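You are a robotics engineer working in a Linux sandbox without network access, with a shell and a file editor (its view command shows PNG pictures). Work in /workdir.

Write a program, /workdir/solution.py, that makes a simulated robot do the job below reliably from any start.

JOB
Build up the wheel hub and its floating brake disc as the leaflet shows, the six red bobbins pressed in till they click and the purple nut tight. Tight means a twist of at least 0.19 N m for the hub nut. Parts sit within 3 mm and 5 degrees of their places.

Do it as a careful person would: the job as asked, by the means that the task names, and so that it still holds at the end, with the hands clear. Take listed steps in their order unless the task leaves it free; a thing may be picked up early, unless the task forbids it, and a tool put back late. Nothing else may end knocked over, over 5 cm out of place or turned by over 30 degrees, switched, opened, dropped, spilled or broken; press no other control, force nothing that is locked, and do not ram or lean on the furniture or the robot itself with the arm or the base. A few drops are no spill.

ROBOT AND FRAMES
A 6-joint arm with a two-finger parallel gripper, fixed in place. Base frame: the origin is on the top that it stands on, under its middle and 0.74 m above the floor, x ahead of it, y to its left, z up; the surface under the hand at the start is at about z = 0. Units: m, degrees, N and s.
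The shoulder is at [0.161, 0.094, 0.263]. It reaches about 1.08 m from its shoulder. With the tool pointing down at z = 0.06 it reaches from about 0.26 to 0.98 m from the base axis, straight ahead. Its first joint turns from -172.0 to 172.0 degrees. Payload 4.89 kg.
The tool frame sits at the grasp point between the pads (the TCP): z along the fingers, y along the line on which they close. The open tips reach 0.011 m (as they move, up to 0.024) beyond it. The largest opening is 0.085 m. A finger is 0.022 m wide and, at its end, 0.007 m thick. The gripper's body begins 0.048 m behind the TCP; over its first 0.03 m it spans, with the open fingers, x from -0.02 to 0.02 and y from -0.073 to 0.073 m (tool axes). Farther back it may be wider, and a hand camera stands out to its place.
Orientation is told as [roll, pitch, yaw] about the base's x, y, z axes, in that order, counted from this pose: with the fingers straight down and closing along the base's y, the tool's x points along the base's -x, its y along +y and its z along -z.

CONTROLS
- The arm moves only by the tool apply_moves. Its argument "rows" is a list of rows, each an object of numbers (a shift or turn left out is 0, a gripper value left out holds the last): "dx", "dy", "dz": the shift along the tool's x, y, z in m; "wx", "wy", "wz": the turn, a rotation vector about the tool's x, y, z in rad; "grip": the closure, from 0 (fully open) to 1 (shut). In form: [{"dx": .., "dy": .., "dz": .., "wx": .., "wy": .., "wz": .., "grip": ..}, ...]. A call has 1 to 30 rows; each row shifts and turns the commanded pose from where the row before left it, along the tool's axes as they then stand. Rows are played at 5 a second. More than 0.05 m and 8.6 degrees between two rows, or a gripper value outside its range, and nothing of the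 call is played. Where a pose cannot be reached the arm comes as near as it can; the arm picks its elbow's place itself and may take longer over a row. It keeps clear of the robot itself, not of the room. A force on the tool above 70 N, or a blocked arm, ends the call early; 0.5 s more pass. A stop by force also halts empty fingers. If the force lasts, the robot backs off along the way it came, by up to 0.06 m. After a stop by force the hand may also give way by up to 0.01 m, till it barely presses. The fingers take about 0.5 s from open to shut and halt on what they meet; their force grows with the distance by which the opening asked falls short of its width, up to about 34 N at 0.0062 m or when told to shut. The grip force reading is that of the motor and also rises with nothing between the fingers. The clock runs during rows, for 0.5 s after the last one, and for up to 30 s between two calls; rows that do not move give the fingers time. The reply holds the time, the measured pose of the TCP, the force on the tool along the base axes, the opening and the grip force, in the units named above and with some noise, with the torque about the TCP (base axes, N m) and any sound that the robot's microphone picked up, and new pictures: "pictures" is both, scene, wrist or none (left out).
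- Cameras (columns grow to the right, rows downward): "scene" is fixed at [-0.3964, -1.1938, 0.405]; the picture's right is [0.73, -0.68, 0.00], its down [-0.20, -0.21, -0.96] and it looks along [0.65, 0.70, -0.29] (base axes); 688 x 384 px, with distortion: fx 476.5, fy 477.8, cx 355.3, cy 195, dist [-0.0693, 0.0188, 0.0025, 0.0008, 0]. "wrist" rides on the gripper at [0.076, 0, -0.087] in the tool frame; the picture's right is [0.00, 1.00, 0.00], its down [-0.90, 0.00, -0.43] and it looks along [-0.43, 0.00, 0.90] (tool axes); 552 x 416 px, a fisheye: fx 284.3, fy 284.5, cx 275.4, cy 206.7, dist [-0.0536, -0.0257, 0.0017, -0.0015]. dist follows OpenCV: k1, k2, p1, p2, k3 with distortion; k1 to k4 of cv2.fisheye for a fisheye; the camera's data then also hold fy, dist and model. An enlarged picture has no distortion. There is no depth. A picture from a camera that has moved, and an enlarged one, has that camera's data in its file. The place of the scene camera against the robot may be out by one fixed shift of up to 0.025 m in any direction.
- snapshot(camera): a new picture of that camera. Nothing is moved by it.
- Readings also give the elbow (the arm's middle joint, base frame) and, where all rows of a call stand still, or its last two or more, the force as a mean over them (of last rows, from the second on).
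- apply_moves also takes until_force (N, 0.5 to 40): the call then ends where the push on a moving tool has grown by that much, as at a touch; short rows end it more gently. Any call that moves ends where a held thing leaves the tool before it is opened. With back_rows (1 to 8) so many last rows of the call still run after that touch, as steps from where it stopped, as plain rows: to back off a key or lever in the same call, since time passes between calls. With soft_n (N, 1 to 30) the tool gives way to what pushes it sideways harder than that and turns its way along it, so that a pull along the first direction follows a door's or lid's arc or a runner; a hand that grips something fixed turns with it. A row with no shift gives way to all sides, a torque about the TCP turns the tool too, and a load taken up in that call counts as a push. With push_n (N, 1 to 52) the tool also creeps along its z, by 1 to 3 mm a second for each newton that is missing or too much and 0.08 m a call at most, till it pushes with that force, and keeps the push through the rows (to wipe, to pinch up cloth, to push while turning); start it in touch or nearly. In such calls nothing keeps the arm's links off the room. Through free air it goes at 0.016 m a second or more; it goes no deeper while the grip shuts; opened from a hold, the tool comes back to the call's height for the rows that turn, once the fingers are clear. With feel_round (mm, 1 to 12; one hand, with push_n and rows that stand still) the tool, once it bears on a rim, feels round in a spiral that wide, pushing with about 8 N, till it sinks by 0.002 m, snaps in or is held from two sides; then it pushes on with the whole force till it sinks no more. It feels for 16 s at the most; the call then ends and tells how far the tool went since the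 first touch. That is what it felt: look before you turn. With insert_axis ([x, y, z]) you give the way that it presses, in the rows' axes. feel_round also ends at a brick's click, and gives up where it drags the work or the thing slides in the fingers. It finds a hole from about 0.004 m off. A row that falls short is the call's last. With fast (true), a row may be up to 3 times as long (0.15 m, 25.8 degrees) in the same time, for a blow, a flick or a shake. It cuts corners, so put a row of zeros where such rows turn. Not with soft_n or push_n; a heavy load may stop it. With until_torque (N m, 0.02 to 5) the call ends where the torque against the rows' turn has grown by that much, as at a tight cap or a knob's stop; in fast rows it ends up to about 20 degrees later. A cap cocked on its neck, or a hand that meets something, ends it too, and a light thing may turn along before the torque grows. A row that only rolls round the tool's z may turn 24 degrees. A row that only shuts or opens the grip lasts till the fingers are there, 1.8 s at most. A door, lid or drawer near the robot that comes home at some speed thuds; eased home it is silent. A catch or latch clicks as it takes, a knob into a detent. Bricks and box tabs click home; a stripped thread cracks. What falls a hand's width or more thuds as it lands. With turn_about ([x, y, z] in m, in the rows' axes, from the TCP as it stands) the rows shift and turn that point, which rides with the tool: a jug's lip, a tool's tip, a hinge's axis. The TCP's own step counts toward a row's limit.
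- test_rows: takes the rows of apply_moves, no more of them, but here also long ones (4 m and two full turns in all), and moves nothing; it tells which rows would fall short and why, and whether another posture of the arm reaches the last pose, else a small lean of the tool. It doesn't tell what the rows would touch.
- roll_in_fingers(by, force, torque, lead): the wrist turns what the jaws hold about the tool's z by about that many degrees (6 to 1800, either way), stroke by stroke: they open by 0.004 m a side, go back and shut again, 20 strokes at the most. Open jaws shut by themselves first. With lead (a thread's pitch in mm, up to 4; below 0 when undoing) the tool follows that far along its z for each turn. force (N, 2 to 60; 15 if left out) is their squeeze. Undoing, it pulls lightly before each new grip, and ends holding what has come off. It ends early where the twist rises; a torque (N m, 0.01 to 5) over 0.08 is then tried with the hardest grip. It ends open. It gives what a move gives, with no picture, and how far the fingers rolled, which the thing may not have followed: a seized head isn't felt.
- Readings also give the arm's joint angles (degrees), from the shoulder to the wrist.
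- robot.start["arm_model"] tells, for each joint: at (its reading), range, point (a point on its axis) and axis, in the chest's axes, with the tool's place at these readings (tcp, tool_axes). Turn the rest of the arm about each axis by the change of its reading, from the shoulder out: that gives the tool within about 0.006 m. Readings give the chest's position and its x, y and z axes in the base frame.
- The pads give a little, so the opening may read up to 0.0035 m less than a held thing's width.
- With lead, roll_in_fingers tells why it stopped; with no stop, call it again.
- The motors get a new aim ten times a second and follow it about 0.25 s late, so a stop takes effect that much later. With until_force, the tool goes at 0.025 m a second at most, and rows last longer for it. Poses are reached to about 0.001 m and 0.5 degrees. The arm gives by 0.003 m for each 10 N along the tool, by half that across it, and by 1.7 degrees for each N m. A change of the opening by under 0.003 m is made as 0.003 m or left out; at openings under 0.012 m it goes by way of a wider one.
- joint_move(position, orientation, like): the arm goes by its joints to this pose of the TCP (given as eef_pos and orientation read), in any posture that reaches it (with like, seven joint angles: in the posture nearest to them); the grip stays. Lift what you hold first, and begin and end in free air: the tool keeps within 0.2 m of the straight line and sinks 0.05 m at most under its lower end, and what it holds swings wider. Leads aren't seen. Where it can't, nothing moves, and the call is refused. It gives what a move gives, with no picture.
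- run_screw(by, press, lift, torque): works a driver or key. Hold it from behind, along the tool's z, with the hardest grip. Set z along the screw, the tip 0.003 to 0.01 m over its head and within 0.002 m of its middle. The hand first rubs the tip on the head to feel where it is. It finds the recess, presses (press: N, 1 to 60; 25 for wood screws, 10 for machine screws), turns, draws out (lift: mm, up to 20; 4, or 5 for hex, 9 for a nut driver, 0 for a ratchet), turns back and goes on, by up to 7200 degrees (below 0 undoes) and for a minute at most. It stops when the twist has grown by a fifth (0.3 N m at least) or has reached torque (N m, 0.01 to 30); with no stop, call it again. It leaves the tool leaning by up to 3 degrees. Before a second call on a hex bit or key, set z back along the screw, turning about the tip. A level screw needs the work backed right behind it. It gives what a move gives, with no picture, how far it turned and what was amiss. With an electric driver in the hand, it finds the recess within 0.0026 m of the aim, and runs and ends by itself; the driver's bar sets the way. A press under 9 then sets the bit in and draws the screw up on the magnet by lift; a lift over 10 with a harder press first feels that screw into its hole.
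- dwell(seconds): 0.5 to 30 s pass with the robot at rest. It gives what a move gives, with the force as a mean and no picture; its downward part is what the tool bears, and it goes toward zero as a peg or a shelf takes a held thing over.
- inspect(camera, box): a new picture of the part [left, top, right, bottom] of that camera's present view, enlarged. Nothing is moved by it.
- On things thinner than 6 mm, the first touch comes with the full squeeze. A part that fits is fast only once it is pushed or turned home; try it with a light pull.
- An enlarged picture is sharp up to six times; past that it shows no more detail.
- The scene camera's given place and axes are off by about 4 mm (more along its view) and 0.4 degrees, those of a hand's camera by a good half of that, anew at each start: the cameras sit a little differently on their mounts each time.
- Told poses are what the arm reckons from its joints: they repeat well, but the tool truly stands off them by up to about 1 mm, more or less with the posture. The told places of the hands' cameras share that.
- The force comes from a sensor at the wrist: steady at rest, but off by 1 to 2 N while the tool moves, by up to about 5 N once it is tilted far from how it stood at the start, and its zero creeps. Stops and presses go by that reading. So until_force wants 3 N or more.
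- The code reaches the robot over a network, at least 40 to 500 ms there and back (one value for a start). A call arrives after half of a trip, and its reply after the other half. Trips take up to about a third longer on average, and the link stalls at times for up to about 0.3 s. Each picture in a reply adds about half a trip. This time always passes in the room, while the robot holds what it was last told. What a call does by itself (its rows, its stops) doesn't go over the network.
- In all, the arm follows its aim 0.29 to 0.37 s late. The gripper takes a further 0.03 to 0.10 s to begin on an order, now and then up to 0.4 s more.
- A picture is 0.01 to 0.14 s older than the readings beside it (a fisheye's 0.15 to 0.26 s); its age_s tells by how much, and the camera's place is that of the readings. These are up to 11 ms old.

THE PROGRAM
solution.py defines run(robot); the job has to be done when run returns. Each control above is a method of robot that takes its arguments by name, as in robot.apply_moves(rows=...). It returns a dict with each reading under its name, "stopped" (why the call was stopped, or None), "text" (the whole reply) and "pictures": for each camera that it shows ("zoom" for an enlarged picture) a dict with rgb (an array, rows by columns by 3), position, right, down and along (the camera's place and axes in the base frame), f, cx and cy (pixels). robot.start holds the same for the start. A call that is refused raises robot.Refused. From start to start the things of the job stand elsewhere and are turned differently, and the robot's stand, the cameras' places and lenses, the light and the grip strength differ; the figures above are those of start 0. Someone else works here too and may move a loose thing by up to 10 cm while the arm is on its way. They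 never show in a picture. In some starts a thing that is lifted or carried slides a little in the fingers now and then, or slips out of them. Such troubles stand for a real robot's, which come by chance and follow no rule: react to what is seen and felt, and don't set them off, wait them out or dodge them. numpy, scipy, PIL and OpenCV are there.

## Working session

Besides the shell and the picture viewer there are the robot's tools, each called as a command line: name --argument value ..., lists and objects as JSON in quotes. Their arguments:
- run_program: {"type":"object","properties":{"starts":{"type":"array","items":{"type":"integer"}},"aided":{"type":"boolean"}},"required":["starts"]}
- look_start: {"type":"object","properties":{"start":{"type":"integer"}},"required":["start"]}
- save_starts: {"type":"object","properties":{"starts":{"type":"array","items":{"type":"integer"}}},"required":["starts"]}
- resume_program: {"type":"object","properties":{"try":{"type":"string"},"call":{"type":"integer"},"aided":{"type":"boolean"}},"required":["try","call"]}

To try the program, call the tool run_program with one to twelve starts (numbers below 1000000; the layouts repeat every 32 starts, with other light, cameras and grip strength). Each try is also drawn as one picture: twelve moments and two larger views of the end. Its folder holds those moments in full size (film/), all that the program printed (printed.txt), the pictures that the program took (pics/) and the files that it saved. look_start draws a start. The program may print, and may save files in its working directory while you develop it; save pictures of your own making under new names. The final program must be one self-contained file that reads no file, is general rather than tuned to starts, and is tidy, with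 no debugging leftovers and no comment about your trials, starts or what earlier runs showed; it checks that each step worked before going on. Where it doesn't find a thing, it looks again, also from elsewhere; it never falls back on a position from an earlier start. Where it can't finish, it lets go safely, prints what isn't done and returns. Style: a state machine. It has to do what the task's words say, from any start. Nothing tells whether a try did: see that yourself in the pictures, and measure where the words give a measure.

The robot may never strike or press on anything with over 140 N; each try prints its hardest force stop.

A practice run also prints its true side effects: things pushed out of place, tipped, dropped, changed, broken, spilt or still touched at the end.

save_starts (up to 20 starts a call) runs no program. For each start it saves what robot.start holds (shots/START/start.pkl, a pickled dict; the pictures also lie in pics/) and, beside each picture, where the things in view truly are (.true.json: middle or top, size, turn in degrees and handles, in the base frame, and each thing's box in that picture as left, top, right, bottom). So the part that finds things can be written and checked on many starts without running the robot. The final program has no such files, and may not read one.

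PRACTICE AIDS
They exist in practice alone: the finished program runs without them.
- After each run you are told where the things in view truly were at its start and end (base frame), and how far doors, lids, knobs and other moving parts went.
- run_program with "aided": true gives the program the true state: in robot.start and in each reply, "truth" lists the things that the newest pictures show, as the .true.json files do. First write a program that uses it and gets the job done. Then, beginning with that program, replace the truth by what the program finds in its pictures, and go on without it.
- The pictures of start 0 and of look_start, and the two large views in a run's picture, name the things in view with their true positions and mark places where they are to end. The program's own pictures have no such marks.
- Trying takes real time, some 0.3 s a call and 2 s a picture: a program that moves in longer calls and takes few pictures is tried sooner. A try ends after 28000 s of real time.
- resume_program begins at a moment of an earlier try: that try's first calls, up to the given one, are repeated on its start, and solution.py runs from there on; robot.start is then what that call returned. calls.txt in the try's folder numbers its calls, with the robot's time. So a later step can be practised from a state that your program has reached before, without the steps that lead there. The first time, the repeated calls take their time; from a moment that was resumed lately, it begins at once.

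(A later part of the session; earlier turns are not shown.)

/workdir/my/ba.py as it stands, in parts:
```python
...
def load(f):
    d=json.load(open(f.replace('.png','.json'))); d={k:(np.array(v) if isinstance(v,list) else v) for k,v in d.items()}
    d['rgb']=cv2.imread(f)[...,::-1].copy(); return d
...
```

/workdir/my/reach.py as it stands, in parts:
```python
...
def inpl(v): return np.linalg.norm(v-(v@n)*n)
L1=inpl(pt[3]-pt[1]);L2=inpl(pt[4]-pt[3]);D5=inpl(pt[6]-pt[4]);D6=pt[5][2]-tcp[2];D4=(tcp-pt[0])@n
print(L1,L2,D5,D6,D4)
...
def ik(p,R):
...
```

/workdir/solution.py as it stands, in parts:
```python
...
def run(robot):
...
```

```bash
cd /workdir; sed -i 's/D5=inpl(pt\[6\]-pt\[4\])/D5=inpl(pt[5]-pt[4])/' my/reach.py; cat > my/reach2.py <<'E'
import sys; sys.path.insert(0,'my')
from reach import *
import subprocess; subprocess.run('python3 my/reach.py >/dev/null',shell=True)
out=pickle.load(open('my/reach_pts.pkl','rb'))
def fe(f,uv,s):
    p=load(f); K=np.array([[p['f'],0,p['cx']],[0,p['fy'],p['cy']],[0,0,1]]); u=np.array([[uv]],float)*s
    x=(cv2.fisheye.undistortPoints(u,K,p['dist']) if p['model']=='fisheye' else cv2.undistortPoints(u,K,p['dist']))[0,0]
    d=x[0]*p['right']+x[1]*p['down']+p['along']; return p['position'],d/np.linalg.norm(d)
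def X(rs):
    A=sum(np.eye(3)-np.outer(d,d) for c,d in rs); return np.linalg.solve(A,sum((np.eye(3)-np.outer(d,d))@c for c,d in rs)).round(3)
s=552/688; f=lambda i:f'runs/007_start0/pics/{i:03d}_wrist.png'
print('corner',X([fe(f(76),(237,69),s),fe(f(78),(899-688,231),s),fe(f(79),(1722-1376,283),s),fe(f(81),(415,909-518),s)]))
print('corner2',X([fe(f(76),(141,309),s),fe(f(78),(1062-688,395),s)]))
c,d=fe(f(81),(135,824-518),s); print(c+d*(0.1-c[2])/d[2])
for i,uv in((76,(112,265)),(78,(1018-688,398)),(79,(1750-1376,442))):
    c,d=fe(f(i),uv,s); print('post',c+d*(0.105-c[2])/d[2])
np.set_printoptions(precision=3,suppress=True,linewidth=200)
def segd(a,b,P):
    t=np.linspace(0,1,20)[:,None]; return np.hypot(*((a+t*(b-a))[:,:2]-P).T).min()
P=np.array([-0.13,-0.14])
rows=[]
for why,p,R in out:
    q,g=ik(p,R); rows.append((why[:2],q,segd(g['E'],g['F'],P),p,R,g))
for w in ('th','ok'):
    print(w)
    for r in sorted([r for r in rows if r[0]==w and (w=='th' or r[2]<.16 or r[1][2]>153)],key=lambda r:r[1][2])[::2 if w=='th' else 1]: print(r[1].round(0),round(r[2],3),r[3],r[4][:,2].round(2),r[4][:2,0].round(2))
E
python3 my/reach2.py
```

```text
lateral [0.0, 0.138, 0.138, 0.007, 0.007, 0.134, 0.134] 0.13399095000000003
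0.4250300085219707 0.39203971152887634 1.647107044368507e-05 0.242 0.13399095000000003
corner [ 0.151 -0.22   0.086]
corner2 [-0.126 -0.213  0.091]
[0.15339307 0.13022049 0.1       ]
post [-0.08351628 -0.16738147  0.105     ]
post [-0.07792741 -0.18154691  0.105     ]
post [-0.08417671 -0.17249817  0.105     ]
th
[-109.   37.   81.   98.  106.   59.] 0.146 [-0.048 -0.516  0.2  ] [-0.15  0.4  -0.91] [0.97 0.26]
[-112.   43.   96.  112.   84. -141.] 0.154 [ 0.045 -0.463  0.06 ] [ 0.26  0.39 -0.88] [-0.83 -0.39]
[-109.   35.  107.  142.   90.  144.] 0.143 [ 0.027 -0.503  0.06 ] [ 0.  0. -1.] [ 0.29 -0.96]
[-109.   34.  110.  144.   90.   69.] 0.142 [ 0.034 -0.488  0.053] [ 0.  0. -1.] [1.   0.03]
[-109.   34.  110.  145.   90.  116.] 0.14 [ 0.032 -0.484  0.053] [ 0.  0. -1.] [ 0.71 -0.71]
[-109.   35.  111.  145.   91.    4.] 0.143 [ 0.035 -0.475  0.045] [-0.01  0.02 -1.  ] [0.39 0.92]
[-114.   15.  112.  126.   90.  -33.] 0.118 [ 0.012 -0.442  0.2  ] [ 0.  0. -1.] [-0.17  0.99]
[-113.   14.  112.  126.   90.   48.] 0.121 [ 0.021 -0.44   0.2  ] [ 0.  0. -1.] [0.94 0.33]
[-111.   13.  114.  127.   90.  -16.] 0.129 [ 0.042 -0.428  0.2  ] [ 0.  0. -1.] [0.08 1.  ]
[-109.   11.  116.  127.   90. -141.] 0.135 [ 0.059 -0.418  0.2  ] [ 0.  0. -1.] [-0.84 -0.53]
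[-109.   12.  117.  134.   74.  105.] 0.133 [ 0.114 -0.455  0.2  ] [ 0.23 -0.17 -0.96] [ 0.8  -0.52]
[-107.    9.  119.  128.   90.   34.] 0.143 [ 0.081 -0.4    0.2  ] [ 0.  0. -1.] [0.78 0.63]
[-109.   19.  122.  141.   90.   -0.] 0.135 [ 0.063 -0.41   0.12 ] [ 0.  0. -1.] [0.32 0.95]
[-109.   18.  123.  143.   88. -147.] 0.133 [ 0.067 -0.416  0.12 ] [ 0.03 -0.05 -1.  ] [-0.79 -0.61]
[-110.   29.  123.  153.   90.   75.] 0.133 [ 0.056 -0.41   0.044] [ 0.  0. -1.] [ 1.   -0.08]
[-108.   18.  124.  141.   90. -157.] 0.136 [ 0.069 -0.398  0.12 ] [ 0.  0. -1.] [-0.66 -0.75]
[-100.   34.  124.  120.   89. -157.] 0.177 [ 0.155 -0.253  0.06 ] [ 0.11  0.61 -0.79] [-0.51 -0.65]
[-107.   16.  125.  142.   90.   29.] 0.141 [ 0.083 -0.386  0.12 ] [ 0.  0. -1.] [0.71 0.7 ]
[-107.   16.  126.  142.   90.   32.] 0.14 [ 0.083 -0.38   0.12 ] [ 0.  0. -1.] [0.75 0.66]
[-107.   24.  129.  153.   90.  -25.] 0.142 [ 0.088 -0.375  0.06 ] [ 0.  0. -1.] [-0.15  0.99]
[-107.   26.  131.  157.   90. -113.] 0.142 [ 0.091 -0.366  0.041] [ 0.  0. -1.] [-0.99 -0.11]
[-88.  -7. 140. 108.  82. -91.] 0.195 [ 0.231 -0.128  0.2  ] [ 0.12  0.42 -0.9 ] [-0.99  0.  ]
[-99.  18. 140. 158.  90. -93.] 0.165 [ 0.148 -0.294  0.06 ] [ 0.  0. -1.] [-0.99  0.1 ]
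[ -99.   25.  141.  168.  105. -133.] 0.165 [ 0.084 -0.287  0.035] [-0.26  0.02 -0.96] [-0.81 -0.55]
[-106.   17.  142.  159.   90.  100.] 0.145 [ 0.117 -0.293  0.06 ] [-0. -0. -1.] [ 0.9  -0.44]
[ -96.   17.  142.  159.   90. -139.] 0.173 [ 0.163 -0.277  0.06 ] [ 0.  0. -1.] [-0.73 -0.68]
[-90.  22. 144. 166.  90.   5.] 0.191 [ 0.195 -0.253  0.036] [ 0.  0. -1.] [0.08 1.  ]
[-99.  22. 144. 166.  90. -57.] 0.165 [ 0.152 -0.269  0.034] [ 0.  0. -1.] [-0.74  0.67]
[-107.   21.  145.  166.   90.   20.] 0.141 [ 0.116 -0.277  0.035] [ 0.  0. -1.] [0.6 0.8]
[-108.   16.  145.  161.   90.  -67.] 0.138 [ 0.112 -0.275  0.06 ] [ 0.  0. -1.] [-0.76  0.65]
[-56. -14. 145. 153.  74.  89.] 0.236 [ 0.381 -0.122  0.2  ] [ 0.42 -0.15 -0.89] [0.74 0.63]
[-74.  21. 145. 171.  86.   3.] 0.234 [ 0.28  -0.212  0.036] [ 0.09 -0.06 -0.99] [-0.23  0.97]
[-104.   16.  145.  161.   90.  -19.] 0.15 [ 0.131 -0.268  0.06 ] [ 0.  0. -1.] [-0.08  1.  ]
[-105.   21.  145.  166.   90.  -49.] 0.149 [ 0.128 -0.271  0.037] [ 0.  0. -1.] [-0.57  0.82]
[ -89.   15.  145.  161.   90. -118.] 0.193 [ 0.198 -0.24   0.06 ] [ 0.  0. -1.] [-0.88 -0.48]
[-54.  22. 145. 167.  90. 108.] 0.283 [ 0.312 -0.12   0.032] [ 0.  0. -1.] [0.95 0.31]
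[ -98.   21.  146.  167.   90. -170.] 0.169 [ 0.159 -0.26   0.036] [ 0.  0. -1.] [-0.31 -0.95]
[ -74.    1.  146.  146.   90. -164.] 0.222 [ 0.251 -0.176  0.12 ] [ 0.  0. -1.] [ 0.01 -1.  ]
[-94.  -3. 146. 164.  51.  70.] 0.179 [ 0.325 -0.304  0.2  ] [ 0.61 -0.33 -0.72] [0.77 0.48]
[-61.  22. 146. 167.  90.  40.] 0.267 [ 0.295 -0.145  0.033] [ 0.  0. -1.] [0.18 0.98]
[-81.  15. 146. 161.  90. -60.] 0.209 [ 0.228 -0.216  0.06 ] [ 0.  0. -1.] [-0.93  0.36]
[ -75.   15.  146.  163.   84. -134.] 0.222 [ 0.278 -0.194  0.06 ] [ 0.11 -0.   -0.99] [-0.51 -0.86]
[-75. -13. 146. 164.  82. -66.] 0.22 [ 0.304 -0.257  0.2  ] [ 0.27 -0.44 -0.86] [-0.95  0.04]
[-89.  -3. 146. 184.  72. -82.] 0.193 [ 0.274 -0.361  0.2  ] [ 0.31 -0.62 -0.72] [-0.94 -0.11]
[ -76.   21.  146.  168.   90. -104.] 0.228 [ 0.248 -0.199  0.033] [ 0.  0. -1.] [-0.89 -0.46]
[-69.   4. 146. 149. 110.  41.] 0.227 [ 0.185 -0.188  0.12 ] [-0.33 -0.11 -0.94] [0.31 0.93]
[-69.  -0. 146. 146.  90. -83.] 0.228 [ 0.263 -0.154  0.12 ] [ 0.  0. -1.] [-0.97 -0.24]
[-84.  -0. 146. 146.  90. 121.] 0.203 [ 0.214 -0.202  0.12 ] [ 0.  0. -1.] [ 0.9  -0.44]
[-89.  15. 146. 161.  90. -94.] 0.193 [ 0.198 -0.232  0.06 ] [ 0.  0. -1.] [-1.   -0.09]
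[-61.  15. 146. 161.  90. -20.] 0.248 [ 0.292 -0.139  0.06 ] [ 0.  0. -1.] [-0.76  0.65]
[-55.  -0. 147. 146.  90. -31.] 0.236 [ 0.293 -0.1    0.12 ] [ 0.  0. -1.] [-0.91  0.41]
[-109.   -1.  147.  146.   90.  -33.] 0.136 [ 0.12  -0.243  0.12 ] [ 0.  0. -1.] [-0.25  0.97]
[ -84.   -2.  148.  146.   90. -132.] 0.204 [ 0.216 -0.19   0.12 ] [ 0.  0. -1.] [-0.66 -0.75]
ok
[-105.   21.  103.  125.   93.   32.] 0.147 [ 0.052 -0.5    0.2  ] [-0.05 -0.01 -1.  ] [0.73 0.68]
[-111.   20.  105.  124.   90.  100.] 0.127 [ 0.016 -0.484  0.2  ] [ 0.  0. -1.] [ 0.85 -0.53]
[-108.   23.  107.   97.   82. -173.] 0.139 [ 0.119 -0.369  0.2  ] [ 0.29  0.47 -0.83] [-0.36 -0.75]
[-103.   26.  111.  136.   90.  -28.] 0.153 [ 0.086 -0.472  0.12 ] [ 0.  0. -1.] [-0.25  0.97]
[-110.   14.  112.  126.   90.  -40.] 0.132 [ 0.046 -0.44   0.2  ] [ 0.  0. -1.] [-0.35  0.94]
[-105.   14.  113.  127.   90.   76.] 0.147 [ 0.082 -0.435  0.2  ] [ 0.  0. -1.] [ 1.   -0.02]
[-109.   24.  113.  137.   90.  -61.] 0.136 [ 0.048 -0.458  0.12 ] [ 0.  0. -1.] [-0.68  0.73]
[-109.   11.  116.  127.   90.  -99.] 0.134 [ 0.058 -0.418  0.2  ] [ 0.  0. -1.] [-0.99  0.17]
[-104.   32.  118.  144.   68. -173.] 0.155 [ 0.179 -0.437  0.06 ] [ 0.39  0.01 -0.92] [-0.36 -0.92]
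[-103.    8.  120.  128.   90.   -0.] 0.155 [ 0.109 -0.392  0.2  ] [ 0.  0. -1.] [0.21 0.98]
[-103.   19.  122.  141.   90.  -65.] 0.154 [ 0.104 -0.406  0.12 ] [ 0.  0. -1.] [-0.79  0.61]
[-104.    6.  122.  128.   90. -136.] 0.152 [ 0.107 -0.375  0.2  ] [ 0.  0. -1.] [-0.85 -0.53]
[-102.    5.  124.  123.   93. -112.] 0.157 [ 0.115 -0.337  0.2  ] [-0.03  0.1  -0.99] [-0.98 -0.18]
[-102.   30.  126.  156.   90.  143.] 0.16 [ 0.113 -0.389  0.03 ] [ 0.  0. -1.] [ 0.42 -0.91]
[-101.   21.  127.  121.  105.   95.] 0.159 [ 0.08  -0.266  0.12 ] [-0.17  0.48 -0.86] [ 0.95 -0.15]
[-101.   14.  129.  143.   90.  143.] 0.158 [ 0.124 -0.358  0.12 ] [ 0.  0. -1.] [ 0.43 -0.9 ]
[-103.   25.  131.  138.   85.  113.] 0.154 [ 0.154 -0.295  0.06 ] [ 0.16  0.27 -0.95] [ 0.81 -0.59]
[-104.   11.  133.  144.   90.  137.] 0.151 [ 0.115 -0.336  0.12 ] [ 0.  0. -1.] [ 0.48 -0.88]
[-106.   -6.  134.  128.   90.   -8.] 0.143 [ 0.115 -0.29   0.2  ] [ 0.  0. -1.] [0.14 0.99]
[-105.   26.  135.  161.   90. -139.] 0.146 [ 0.106 -0.34   0.03 ] [ 0.  0. -1.] [-0.83 -0.55]
[-109.   -4.  136.  154.   88.   71.] 0.134 [ 0.077 -0.383  0.2  ] [-0.09 -0.37 -0.93] [ 1.   -0.02]
[-103.   19.  138.  158.   90.  -16.] 0.155 [ 0.127 -0.311  0.06 ] [ 0.  0. -1.] [-0.06  1.  ]
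[-101.   19.  139.  158.   90.   40.] 0.159 [ 0.135 -0.307  0.06 ] [ 0.  0. -1.] [0.78 0.62]
[-113.  -12.  139.  127.   90.  -45.] 0.121 [ 0.098 -0.257  0.2  ] [ 0.  0. -1.] [-0.38  0.93]
[-101.   18.  140.  158.   90.  108.] 0.16 [ 0.138 -0.299  0.06 ] [ 0.  0. -1.] [ 0.87 -0.49]
[-110.  -14.  140.  127.   90.  -94.] 0.13 [ 0.112 -0.248  0.2  ] [ 0.  0. -1.] [-0.96  0.27]
[-117.  -12.  141.  113.   88.   97.] 0.105 [ 0.118 -0.197  0.2  ] [ 0.15  0.24 -0.96] [ 0.82 -0.57]
[-102.   17.  143.  160.   90.  103.] 0.156 [ 0.136 -0.28   0.06 ] [ 0.  0. -1.] [ 0.91 -0.42]
[-108.  -26.  147.  121.   90. -154.] 0.144 [ 0.142 -0.184  0.2  ] [ 0.  0. -1.] [-0.69 -0.73]
```

```bash
cd /workdir; sed -i 's/D5=inpl(pt\[5\]-pt\[4\])/D5=inpl((pt[6]-pt[4])*[1,1,0])/' my/reach.py; sed -i 's/P=np.array(\[-0.13,-0.14\])/P=np.array([-0.082,-0.173])/; s/r\[2\]<.16 or r\[1\]\[2\]>153/r[2]<.095 or r[1][2]>152/; s/\[::2 if w==.th. else 1\]/[::3 if w=="th" else 1]/' my/reach2.py; python3 my/reach2.py | tail -n +9
```

```text
th
[-109.   24.   97.  100.  106.   59.] 0.077 [-0.048 -0.516  0.2  ] [-0.15  0.4  -0.91] [0.97 0.26]
[-110.   29.  121.  137.   71.   -5.] 0.074 [ 0.105 -0.492  0.049] [ 0.38  0.1  -0.92] [0.26 0.94]
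[-109.   26.  126.  153.   90.   69.] 0.078 [ 0.034 -0.488  0.053] [ 0.  0. -1.] [1.   0.03]
[-114.    2.  126.  129.   90.  -33.] 0.061 [ 0.012 -0.442  0.2  ] [ 0.  0. -1.] [-0.17  0.99]
[-109.   26.  127.  153.   90.  116.] 0.077 [ 0.032 -0.484  0.053] [ 0.  0. -1.] [ 0.71 -0.71]
[-111.    1.  128.  129.   90.  113.] 0.072 [ 0.039 -0.433  0.2  ] [ 0.  0. -1.] [ 0.72 -0.69]
[-115.    9.  130.  141.   51. -138.] 0.056 [ 0.14  -0.508  0.2  ] [ 0.57 -0.29 -0.77] [-0.79 -0.47]
[-107.   -4.  133.  129.   90.   34.] 0.087 [ 0.081 -0.4    0.2  ] [ 0.  0. -1.] [0.78 0.63]
[-111.    9.  136.  145.   90.   17.] 0.072 [ 0.047 -0.413  0.12 ] [ 0.  0. -1.] [0.61 0.79]
[-109.   29.  138.  177.   61. -172.] 0.078 [ 0.159 -0.489  0.06 ] [ 0.42 -0.3  -0.86] [-0.44 -0.89]
[-110.   17.  139.  175.   96.  121.] 0.074 [ 0.004 -0.468  0.12 ] [-0.21 -0.27 -0.94] [ 0.62 -0.78]
[-107.    6.  140.  146.   90.   29.] 0.086 [ 0.083 -0.386  0.12 ] [ 0.  0. -1.] [0.71 0.7 ]
[-109.   18.  141.  159.   90.  145.] 0.077 [ 0.064 -0.395  0.06 ] [ 0.  0. -1.] [ 0.27 -0.96]
[-107.   16.  144.  160.   90. -153.] 0.084 [ 0.083 -0.372  0.06 ] [ 0.  0. -1.] [-0.7  -0.71]
[-107.   18.  153.  170.   90.  -93.] 0.087 [ 0.103 -0.322  0.039] [ 0.  0. -1.] [-0.97  0.24]
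[-97.  19. 155. 174.  90.  85.] 0.12 [ 0.158 -0.293  0.032] [ 0.  0. -1.] [ 1.   -0.04]
[-99.  10. 156. 166.  90. -86.] 0.116 [ 0.151 -0.287  0.06 ] [ 0.  0. -1.] [-0.97  0.23]
[-79.  30. 157. 186. 131. 156.] 0.174 [ 0.086 -0.266  0.06 ] [-0.65 -0.12 -0.75] [ 0.47 -0.84]
[ -70.  -17.  159.  142.   90. -165.] 0.192 [ 0.26  -0.161  0.12 ] [ 0.  0. -1.] [ 0.08 -1.  ]
[-112.   18.  159.  145.   65.  -35.] 0.09 [ 0.234 -0.2    0.035] [ 0.57  0.29 -0.77] [-0.17  0.96]
[-84. -18. 159. 141.  90. 121.] 0.164 [ 0.214 -0.202  0.12 ] [ 0.  0. -1.] [ 0.9  -0.44]
[-55. -18. 159. 141.  90. -31.] 0.215 [ 0.293 -0.1    0.12 ] [ 0.  0. -1.] [-0.91  0.41]
[-99.  18. 159. 177.  90. -57.] 0.12 [ 0.152 -0.269  0.034] [ 0.  0. -1.] [-0.74  0.67]
[-69. -12. 159. 147. 110.  41.] 0.194 [ 0.185 -0.188  0.12 ] [-0.33 -0.11 -0.94] [0.31 0.93]
[-69.   8. 159. 167.  90. 116.] 0.194 [ 0.271 -0.181  0.06 ] [ 0.  0. -1.] [ 0.99 -0.1 ]
[-49.  17. 159. 176.  90.  -6.] 0.236 [ 0.324 -0.1    0.037] [ 0.  0. -1.] [-0.73  0.69]
[ -89.    7.  160.  167.   90. -118.] 0.148 [ 0.198 -0.24   0.06 ] [ 0.  0. -1.] [-0.88 -0.48]
[-105.   17.  160.  177.   90.  -49.] 0.11 [ 0.128 -0.271  0.037] [ 0.  0. -1.] [-0.57  0.82]
[-73.   7. 160. 167.  90. -91.] 0.186 [ 0.258 -0.191  0.06 ] [ 0.  0. -1.] [-0.95 -0.32]
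[-89.   5. 160. 206.  72. -82.] 0.149 [ 0.274 -0.361  0.2  ] [ 0.31 -0.62 -0.72] [-0.94 -0.11]
[ -98.   17.  160.  177.   90. -170.] 0.126 [ 0.159 -0.26   0.036] [ 0.  0. -1.] [-0.31 -0.95]
[-94.  -9. 160. 173.  51.  70.] 0.143 [ 0.325 -0.304  0.2  ] [ 0.61 -0.33 -0.72] [0.77 0.48]
[-103.   15.  161.  184.   48.   -5.] 0.117 [ 0.29  -0.326  0.12 ] [ 0.63 -0.26 -0.73] [0.15 0.97]
[-77.  27. 161. 225.  93.   1.] 0.178 [ 0.263 -0.328  0.12 ] [ 0.09 -0.6  -0.79] [-0.16  0.78]
[-89.   7. 161. 168.  90. -94.] 0.149 [ 0.198 -0.232  0.06 ] [ 0.  0. -1.] [-1.   -0.09]
[-95.   7. 161. 168.  90. -69.] 0.136 [ 0.172 -0.245  0.06 ] [ 0.  0. -1.] [-0.9   0.44]
ok
[-108.    8.  117.   93.   82. -173.] 0.083 [ 0.119 -0.369  0.2  ] [ 0.29  0.47 -0.83] [-0.36 -0.75]
[-105.   10.  119.  130.   93.   32.] 0.092 [ 0.052 -0.5    0.2  ] [-0.05 -0.01 -1.  ] [0.73 0.68]
[-111.    8.  120.  128.   90.  100.] 0.07 [ 0.016 -0.484  0.2  ] [ 0.  0. -1.] [ 0.85 -0.53]
[-106.   30.  126.  156.   90.  -89.] 0.091 [ 0.062 -0.491  0.03 ] [ 0.  0. -1.] [-0.96  0.29]
[-110.    2.  127.  129.   90.  -40.] 0.076 [ 0.046 -0.44   0.2  ] [ 0.  0. -1.] [-0.35  0.94]
[-105.    1.  128.  129.   90.   76.] 0.092 [ 0.082 -0.435  0.2  ] [ 0.  0. -1.] [ 1.   -0.02]
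[-109.   14.  129.  143.   90.  -61.] 0.08 [ 0.048 -0.458  0.12 ] [ 0.  0. -1.] [-0.68  0.73]
[-109.   -1.  130.  129.   90.  -99.] 0.078 [ 0.058 -0.418  0.2  ] [ 0.  0. -1.] [-0.99  0.17]
[-104.   23.  134.  150.   68. -173.] 0.095 [ 0.179 -0.437  0.06 ] [ 0.39  0.01 -0.92] [-0.36 -0.92]
[-105.   21.  150.  171.   90. -139.] 0.091 [ 0.106 -0.34   0.03 ] [ 0.  0. -1.] [-0.83 -0.55]
[-109.  -12.  150.  160.   88.   71.] 0.086 [ 0.077 -0.383  0.2  ] [-0.09 -0.37 -0.93] [ 1.   -0.02]
[ -86.  -42.  152.  111.   90. -129.] 0.172 [ 0.207 -0.175  0.2  ] [ 0.  0. -1.] [-0.73 -0.68]
[-82. -42. 152. 110.  90. 107.] 0.178 [ 0.218 -0.162  0.2  ] [ 0.  0. -1.] [ 0.99 -0.16]
[ -58.  -43.  153.  110.   90. -105.] 0.212 [ 0.269 -0.083  0.2  ] [ 0.  0. -1.] [-0.68 -0.73]
[-65. -44. 153. 109.  90. 103.] 0.203 [ 0.256 -0.104  0.2  ] [ 0.  0. -1.] [0.98 0.22]
[-61.  -8. 153. 145.  90. -45.] 0.208 [ 0.306 -0.17   0.12 ] [ 0.  0. -1.] [-0.96  0.28]
[-96.  -8. 153. 145.  90.  96.] 0.124 [ 0.164 -0.28   0.12 ] [ 0.  0. -1.] [ 0.98 -0.22]
[-81. -45. 153. 108.  90. -86.] 0.183 [ 0.219 -0.151  0.2  ] [ 0.  0. -1.] [-1.   -0.08]
[-94.  25. 153. 159.  57. -12.] 0.128 [ 0.308 -0.241  0.03 ] [ 0.56  0.23 -0.79] [-0.1   0.97]
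[-103.   11.  153.  164.   90.  -16.] 0.101 [ 0.127 -0.311  0.06 ] [ 0.  0. -1.] [-0.06  1.  ]
[ -57.   20.  153.  173.   90. -137.] 0.228 [ 0.332 -0.172  0.03 ] [ 0.  0. -1.] [-0.17 -0.99]
[-87. -31. 153. 130. 105. 147.] 0.16 [ 0.145 -0.24   0.2  ] [-0.25 -0.15 -0.96] [ 0.57 -0.82]
[-83.  -5. 153. 145.  68.   9.] 0.163 [ 0.315 -0.221  0.12 ] [ 0.36  0.12 -0.93] [0.02 0.99]
[-101.   11.  153.  165.   90.   40.] 0.106 [ 0.135 -0.307  0.06 ] [ 0.  0. -1.] [0.78 0.62]
[-65. -48. 154. 105.  90. -95.] 0.204 [ 0.249 -0.091  0.2  ] [ 0.  0. -1.] [-0.87 -0.49]
[-108.  -52.  154.  103.   90. -154.] 0.178 [ 0.142 -0.184  0.2  ] [ 0.  0. -1.] [-0.69 -0.73]
[-77.  10. 154. 163.  94. 102.] 0.178 [ 0.238 -0.242  0.06 ] [-0.07  0.01 -1.  ] [1.   0.03]
[-93.  11. 154. 165.  90.  45.] 0.134 [ 0.18  -0.287  0.06 ] [ 0.  0. -1.] [0.74 0.67]
[-61.  11. 154. 165.  90. 117.] 0.209 [ 0.314 -0.178  0.06 ] [ 0.  0. -1.] [1.   0.04]
[-68. -10. 154. 145.  90. 119.] 0.197 [ 0.28  -0.184  0.12 ] [ 0.  0. -1.] [ 0.99 -0.11]
[-92.  20. 155. 175.  90.  89.] 0.137 [ 0.186 -0.286  0.03 ] [ 0.  0. -1.] [ 1.   -0.01]
[-95.  20. 155. 175.  90.  31.] 0.125 [ 0.167 -0.294  0.03 ] [ 0.  0. -1.] [0.59 0.81]
[-101.   10.  155.  165.   90.  108.] 0.108 [ 0.138 -0.299  0.06 ] [ 0.  0. -1.] [ 0.87 -0.49]
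[ -74.  -11.  155.  144.   90. -146.] 0.185 [ 0.259 -0.203  0.12 ] [ 0.  0. -1.] [-0.3  -0.95]
[ -69.    8.  156.  153.  106. -113.] 0.195 [ 0.207 -0.184  0.06 ] [-0.32  0.07 -0.95] [-0.66 -0.73]
[ -54.  -12.  156.  144.   90. -105.] 0.216 [ 0.312 -0.12   0.12 ] [ 0.  0. -1.] [-0.63 -0.77]
[ -52.   10.  156.  166.   90. -135.] 0.22 [ 0.331 -0.13   0.06 ] [ 0.  0. -1.] [-0.13 -0.99]
[-91.  20. 156. 176.  90. -32.] 0.139 [ 0.19  -0.273  0.03 ] [ 0.  0. -1.] [-0.51  0.86]
[-77. -13. 157. 158. 128. 167.] 0.177 [ 0.109 -0.276  0.2  ] [-0.55 -0.33 -0.77] [ 0.39 -0.92]
[-85.  20. 157. 176.  90.  -4.] 0.156 [ 0.215 -0.254  0.03 ] [ 0.  0. -1.] [-0.15  0.99]
[-81.  16. 157. 166.  95. -50.] 0.168 [ 0.21  -0.211  0.03 ] [-0.1   0.11 -0.99] [-0.86  0.5 ]
[ -79.  -14.  157.  143.   90. -133.] 0.173 [ 0.235 -0.201  0.12 ] [ 0.  0. -1.] [-0.59 -0.81]
[-76. -15. 157. 143.  90.  89.] 0.179 [ 0.244 -0.192  0.12 ] [ 0.  0. -1.] [0.97 0.25]
[-102.    9.  158.  166.   90.  103.] 0.11 [ 0.136 -0.28   0.06 ] [ 0.  0. -1.] [ 0.91 -0.42]
[-37. -15. 158. 169. 109. -60.] 0.224 [ 0.345 -0.148  0.2  ] [ 0.14 -0.51 -0.85] [-0.95 -0.3 ]
[ -56.   19.  158.  177.   90. -144.] 0.229 [ 0.317 -0.137  0.03 ] [ 0.  0. -1.] [-0.03 -1.  ]
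[-56. -16. 158. 142.  90.  99.] 0.214 [ 0.295 -0.111  0.12 ] [ 0.  0. -1.] [0.91 0.42]
[-70.   8. 158. 167.  90. 100.] 0.193 [ 0.272 -0.191  0.06 ] [ 0.  0. -1.] [0.99 0.16]
[-63. -17. 158. 138. 103.  21.] 0.205 [ 0.225 -0.146  0.12 ] [-0.23 -0.04 -0.97] [-0.11  0.99]
[-66.   8. 159. 167.  90.  31.] 0.201 [ 0.285 -0.172  0.06 ] [ 0.  0. -1.] [0.12 0.99]
[-54.   8. 159. 167.  90.  83.] 0.216 [ 0.314 -0.123  0.06 ] [ 0.  0. -1.] [0.73 0.69]
[-69.  19. 159. 178.  90.   7.] 0.197 [ 0.275 -0.186  0.03 ] [ 0.  0. -1.] [-0.24  0.97]
[-94.  19. 159. 179.  90. -98.] 0.134 [ 0.176 -0.259  0.03 ] [ 0.  0. -1.] [-1.   -0.07]
[-100.  -19.  159.  141.   90. -128.] 0.137 [ 0.154 -0.233  0.12 ] [ 0.  0. -1.] [-0.88 -0.47]
[-73.   7. 160. 167.  90. 126.] 0.186 [ 0.257 -0.19   0.06 ] [ 0.  0. -1.] [ 0.95 -0.32]
```

```bash
cd /workdir; ls; ls my runs; cat my/base.py; cat my/ba.py
```

```text
my
pics
runs
shots
solution.py
start0
my:
a.png
b.png
ba.py
ba2.py
ba3.py
ba_hub.py
base.py
c.png
d.png
hand.py
hubpar.pkl
layouts.png
layouts.py
m0.png
m1.png
mont.py
reach.py
reach2.py
reach_pts.pkl

runs:
003_start14
004_start0
005_start0
006_start0
007_start0
008_start0
import numpy as np, cv2, pickle, json, time
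from scipy.spatial.transform import Rotation as Rot
R0=np.diag([-1.,1.,-1.])
def rot_of(o): return Rot.from_euler('xyz',o,degrees=True).as_matrix()@R0
def down(yaw): return rot_of([0,0,yaw])
class Arm:
    def __init__(s,robot):
        s.r=robot; s.note(robot.start)
    def note(s,r):
        s.last=r; s.p=np.array(r['eef_pos']); s.R=rot_of(r['orientation']); return r
    def rows(s,p,R,step=0.045,turn=8.0,grip=None,p0=None,R1=None):
        p0=s.p if p0 is None else p0; R1=s.R if R1 is None else R1
        d=np.asarray(p,float)-p0; w=Rot.from_matrix(R1.T@R).as_rotvec()
        n=max(1,int(np.ceil(max(np.linalg.norm(d)/step,np.degrees(np.linalg.norm(w))/turn))))
        out=[];Rc=R1
        for i in range(n):
            t=Rc.T@d/n
            row=dict(dx=t[0],dy=t[1],dz=t[2],wx=w[0]/n,wy=w[1]/n,wz=w[2]/n)
            if grip is not None: row['grip']=grip
            out.append({k:float(v) for k,v in row.items()}); Rc=Rc@Rot.from_rotvec(w/n).as_matrix()
        return out
    def go(s,p,R=None,step=0.045,turn=8.0,grip=None,rest=2,**kw):
        R=s.R if R is None else R
        rows=s.rows(p,R,step,turn,grip)+[{}]*rest
        for i in range(0,len(rows),30):
            s.note(s.r.apply_moves(rows=rows[i:i+30],**kw))
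            if s.last['stopped']: break
        e=np.linalg.norm(s.p-p); a=np.degrees(Rot.from_matrix(s.R.T@R).magnitude())
        if e>0.004 or a>2: print('SHORT',round(e,4),round(a,1),s.last['text'].split('time:')[0],s.last['stopped'])
        return s.last
    def fine(s,p,R=None,n=2):
        R=s.R if R is None else R
        for i in range(n): s.go(p,R)
    def grip(s,g):
        return s.note(s.r.apply_moves(rows=[{'grip':g}]))
CAM=np.array([0.076,0,-0.087]); CA=np.array([-0.4312,0,0.9023])
def aim(pt,dist,o):
    R=rot_of(o); c=np.array(pt)-R@CA*dist
    return c-R@CAM,R
def zoom(robot,w,c=(275,207)):
    return robot.inspect(camera='wrist',box=[int(c[0]-w/2),int(c[1]-w/2),int(c[0]+w/2),int(c[1]+w/2)])
def brief(r):
    return ' '.join(f"{k}={r.get(k)}" for k in ('time','eef_pos','orientation','contact_force','moment','opening','grasp_force','stopped'))+' | '+' / '.join(l for l in r['text'].split('\n') if l.split(':')[0] not in ('time','eef_pos','orientation','contact_force','moment','opening','grasp_force','joint angles','elbow','chest position','chest axes',"joints allow a turn about the tool's z of"))
import numpy as np, cv2, pickle, json
from scipy.spatial.transform import Rotation as Rot
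from scipy.optimize import least_squares
from scipy.ndimage import map_coordinates
def load(f):
    d=json.load(open(f.replace('.png','.json'))); d={k:(np.array(v) if isinstance(v,list) else v) for k,v in d.items()}
    d['rgb']=cv2.imread(f)[...,::-1].copy(); return d
def pose(p,cal):
    A=np.array([p['right'],p['down'],p['along']]).T
    return p['position']+A@cal[:3], A@Rot.from_rotvec(cal[3:6]).as_matrix()
def proj(p,cal,P):
    c,A=pose(p,cal); q=(P-c)@A
    return q[:,:2]/q[:,2:]*p['f']+[p['cx'],p['cy']]
def back(p,cal,uv,z):
    c,A=pose(p,cal); uv=np.atleast_2d(uv); d=np.c_[(uv-[p['cx'],p['cy']])/p['f'],np.ones(len(uv))]@A.T
    return c+d*((z-c[2])/d[:,2])[:,None]
def circle(x,y,z,r,n=60):
    a=np.arange(n)*2*np.pi/n
    return np.c_[x+r*np.cos(a),y+r*np.sin(a),np.full(n,z)],np.c_[-np.sin(a),np.cos(a),0*a]
def line(a,b,n=20):
    a,b=np.array(a,float),np.array(b,float); t=np.linspace(.08,.92,n)[:,None]
    return a+t*(b-a),np.tile((b-a)/np.linalg.norm(b-a),(n,1))
def rect(x,y,z,w,h,n=20):
    c=[(x-w/2,y-h/2,z),(x+w/2,y-h/2,z),(x+w/2,y+h/2,z),(x-w/2,y+h/2,z)]
    L=[line(c[i],c[(i+1)%4],n) for i in range(4)]
    return np.vstack([l[0] for l in L]),np.vstack([l[1] for l in L])
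def edges(p,uv,n,win):
    if 'sm' not in p: p['sm']=cv2.GaussianBlur(p['rgb'].astype(np.float32),(0,0),0.8)
    s=np.arange(-win-1,win+1.01,.5); xy=uv[:,None]+s[None,:,None]*n[:,None]
    pr=cv2.remap(p['sm'],xy[...,0].astype(np.float32),xy[...,1].astype(np.float32),cv2.INTER_LINEAR,borderMode=cv2.BORDER_REPLICATE)
    g=np.linalg.norm(pr[:,2:]-pr[:,:-2],axis=2); s=s[1:-1]
    i=np.clip(g.argmax(1),1,len(s)-2); k=np.arange(len(g)); a,b,c=g[k,i-1],g[k,i],g[k,i+1]
    off=s[i]+.25*(a-c)/np.minimum(a-2*b+c,-1e-6)
    h,w=p['sm'].shape[:2]
    ok=(b>=a)&(b>=c)&(b>6)&(uv[:,0]>4)&(uv[:,0]<w-5)&(uv[:,1]>4)&(uv[:,1]<h-5)
    return off,ok
def hidden(P,c,cyls):
    h=np.zeros(len(P),bool)
    for x,y,r,z0,z1 in cyls:
        for z in np.linspace(z0,z1,12):
            t=(z-P[:,2])/(c[2]-P[:,2]); Q=P+t[:,None]*(c-P)
            h|=(t>0.003)&(np.hypot(Q[:,0]-x,Q[:,1]-y)<r)
    return h
def fit(views,model,par,free,wins=(12,8,5,3,2,2),out=None,cols=4):
    """model(par,i)->(P,T,cyls); par dict incl c0..c5"""
    cal=lambda q:np.array([q['c%d'%i] for i in range(6)])
    for win in wins:
        obs=[]
        for i,p in enumerate(views):
            P,T,cy=model(par,i); uv=proj(p,cal(par),P); t=proj(p,cal(par),P+1e-4*T)-uv; t/=np.linalg.norm(t,axis=1)[:,None]; n=np.c_[t[:,1],-t[:,0]]
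            off,ok=edges(p,uv,n,win); ok&=~hidden(P,pose(p,cal(par))[0],cy)
            obs.append((uv+off[:,None]*n,n,ok))
        def res(x):
            q=dict(par); q.update(zip(free,x/1000)); o=[]
            for i,(p,(e,n,ok)) in enumerate(zip(views,obs)):
                o.append(((proj(p,cal(q),model(q,i)[0])-e)*n).sum(1)[ok])
            return np.concatenate(o)
        s=least_squares(res,np.array([par[k] for k in free])*1000,loss='cauchy',f_scale=max(.5,win/4),max_nfev=15)
        par.update(zip(free,s.x/1000))
    print('median res px',np.median(abs(s.fun)).round(3),len(s.fun))
    print({k:round(par[k]*1000,2) for k in free})
    if out:
        from mont import mont
        ims=[]
        for i,(p,(e,n,ok)) in enumerate(zip(views,obs)):
            im=p['rgb'][...,::-1].copy()
            for u,o in zip(proj(p,cal(par),model(par,i)[0]),ok): cv2.circle(im,tuple(int(round(v*16)) for v in u),14,(0,255,0) if o else (255,0,255),-1,cv2.LINE_AA,4)
            ims.append(im)
        mont(ims,out,cols,552)
    return par
def place(parts,x,y,yaw):
    R=Rot.from_euler('z',yaw).as_matrix()
    return np.vstack([p[0] for p in parts])@R.T+[x,y,0],np.vstack([p[1] for p in parts])@R.T
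def tri(views,uvs,cal):
    A=np.zeros((3,3));b=np.zeros(3)
    for p,uv in zip(views,uvs):
        c,_=pose(p,cal); d=back(p,cal,uv,0)[0]-c; d/=np.linalg.norm(d); M=np.eye(3)-np.outer(d,d); A+=M;b+=M@c
    return np.linalg.solve(A,b)
```

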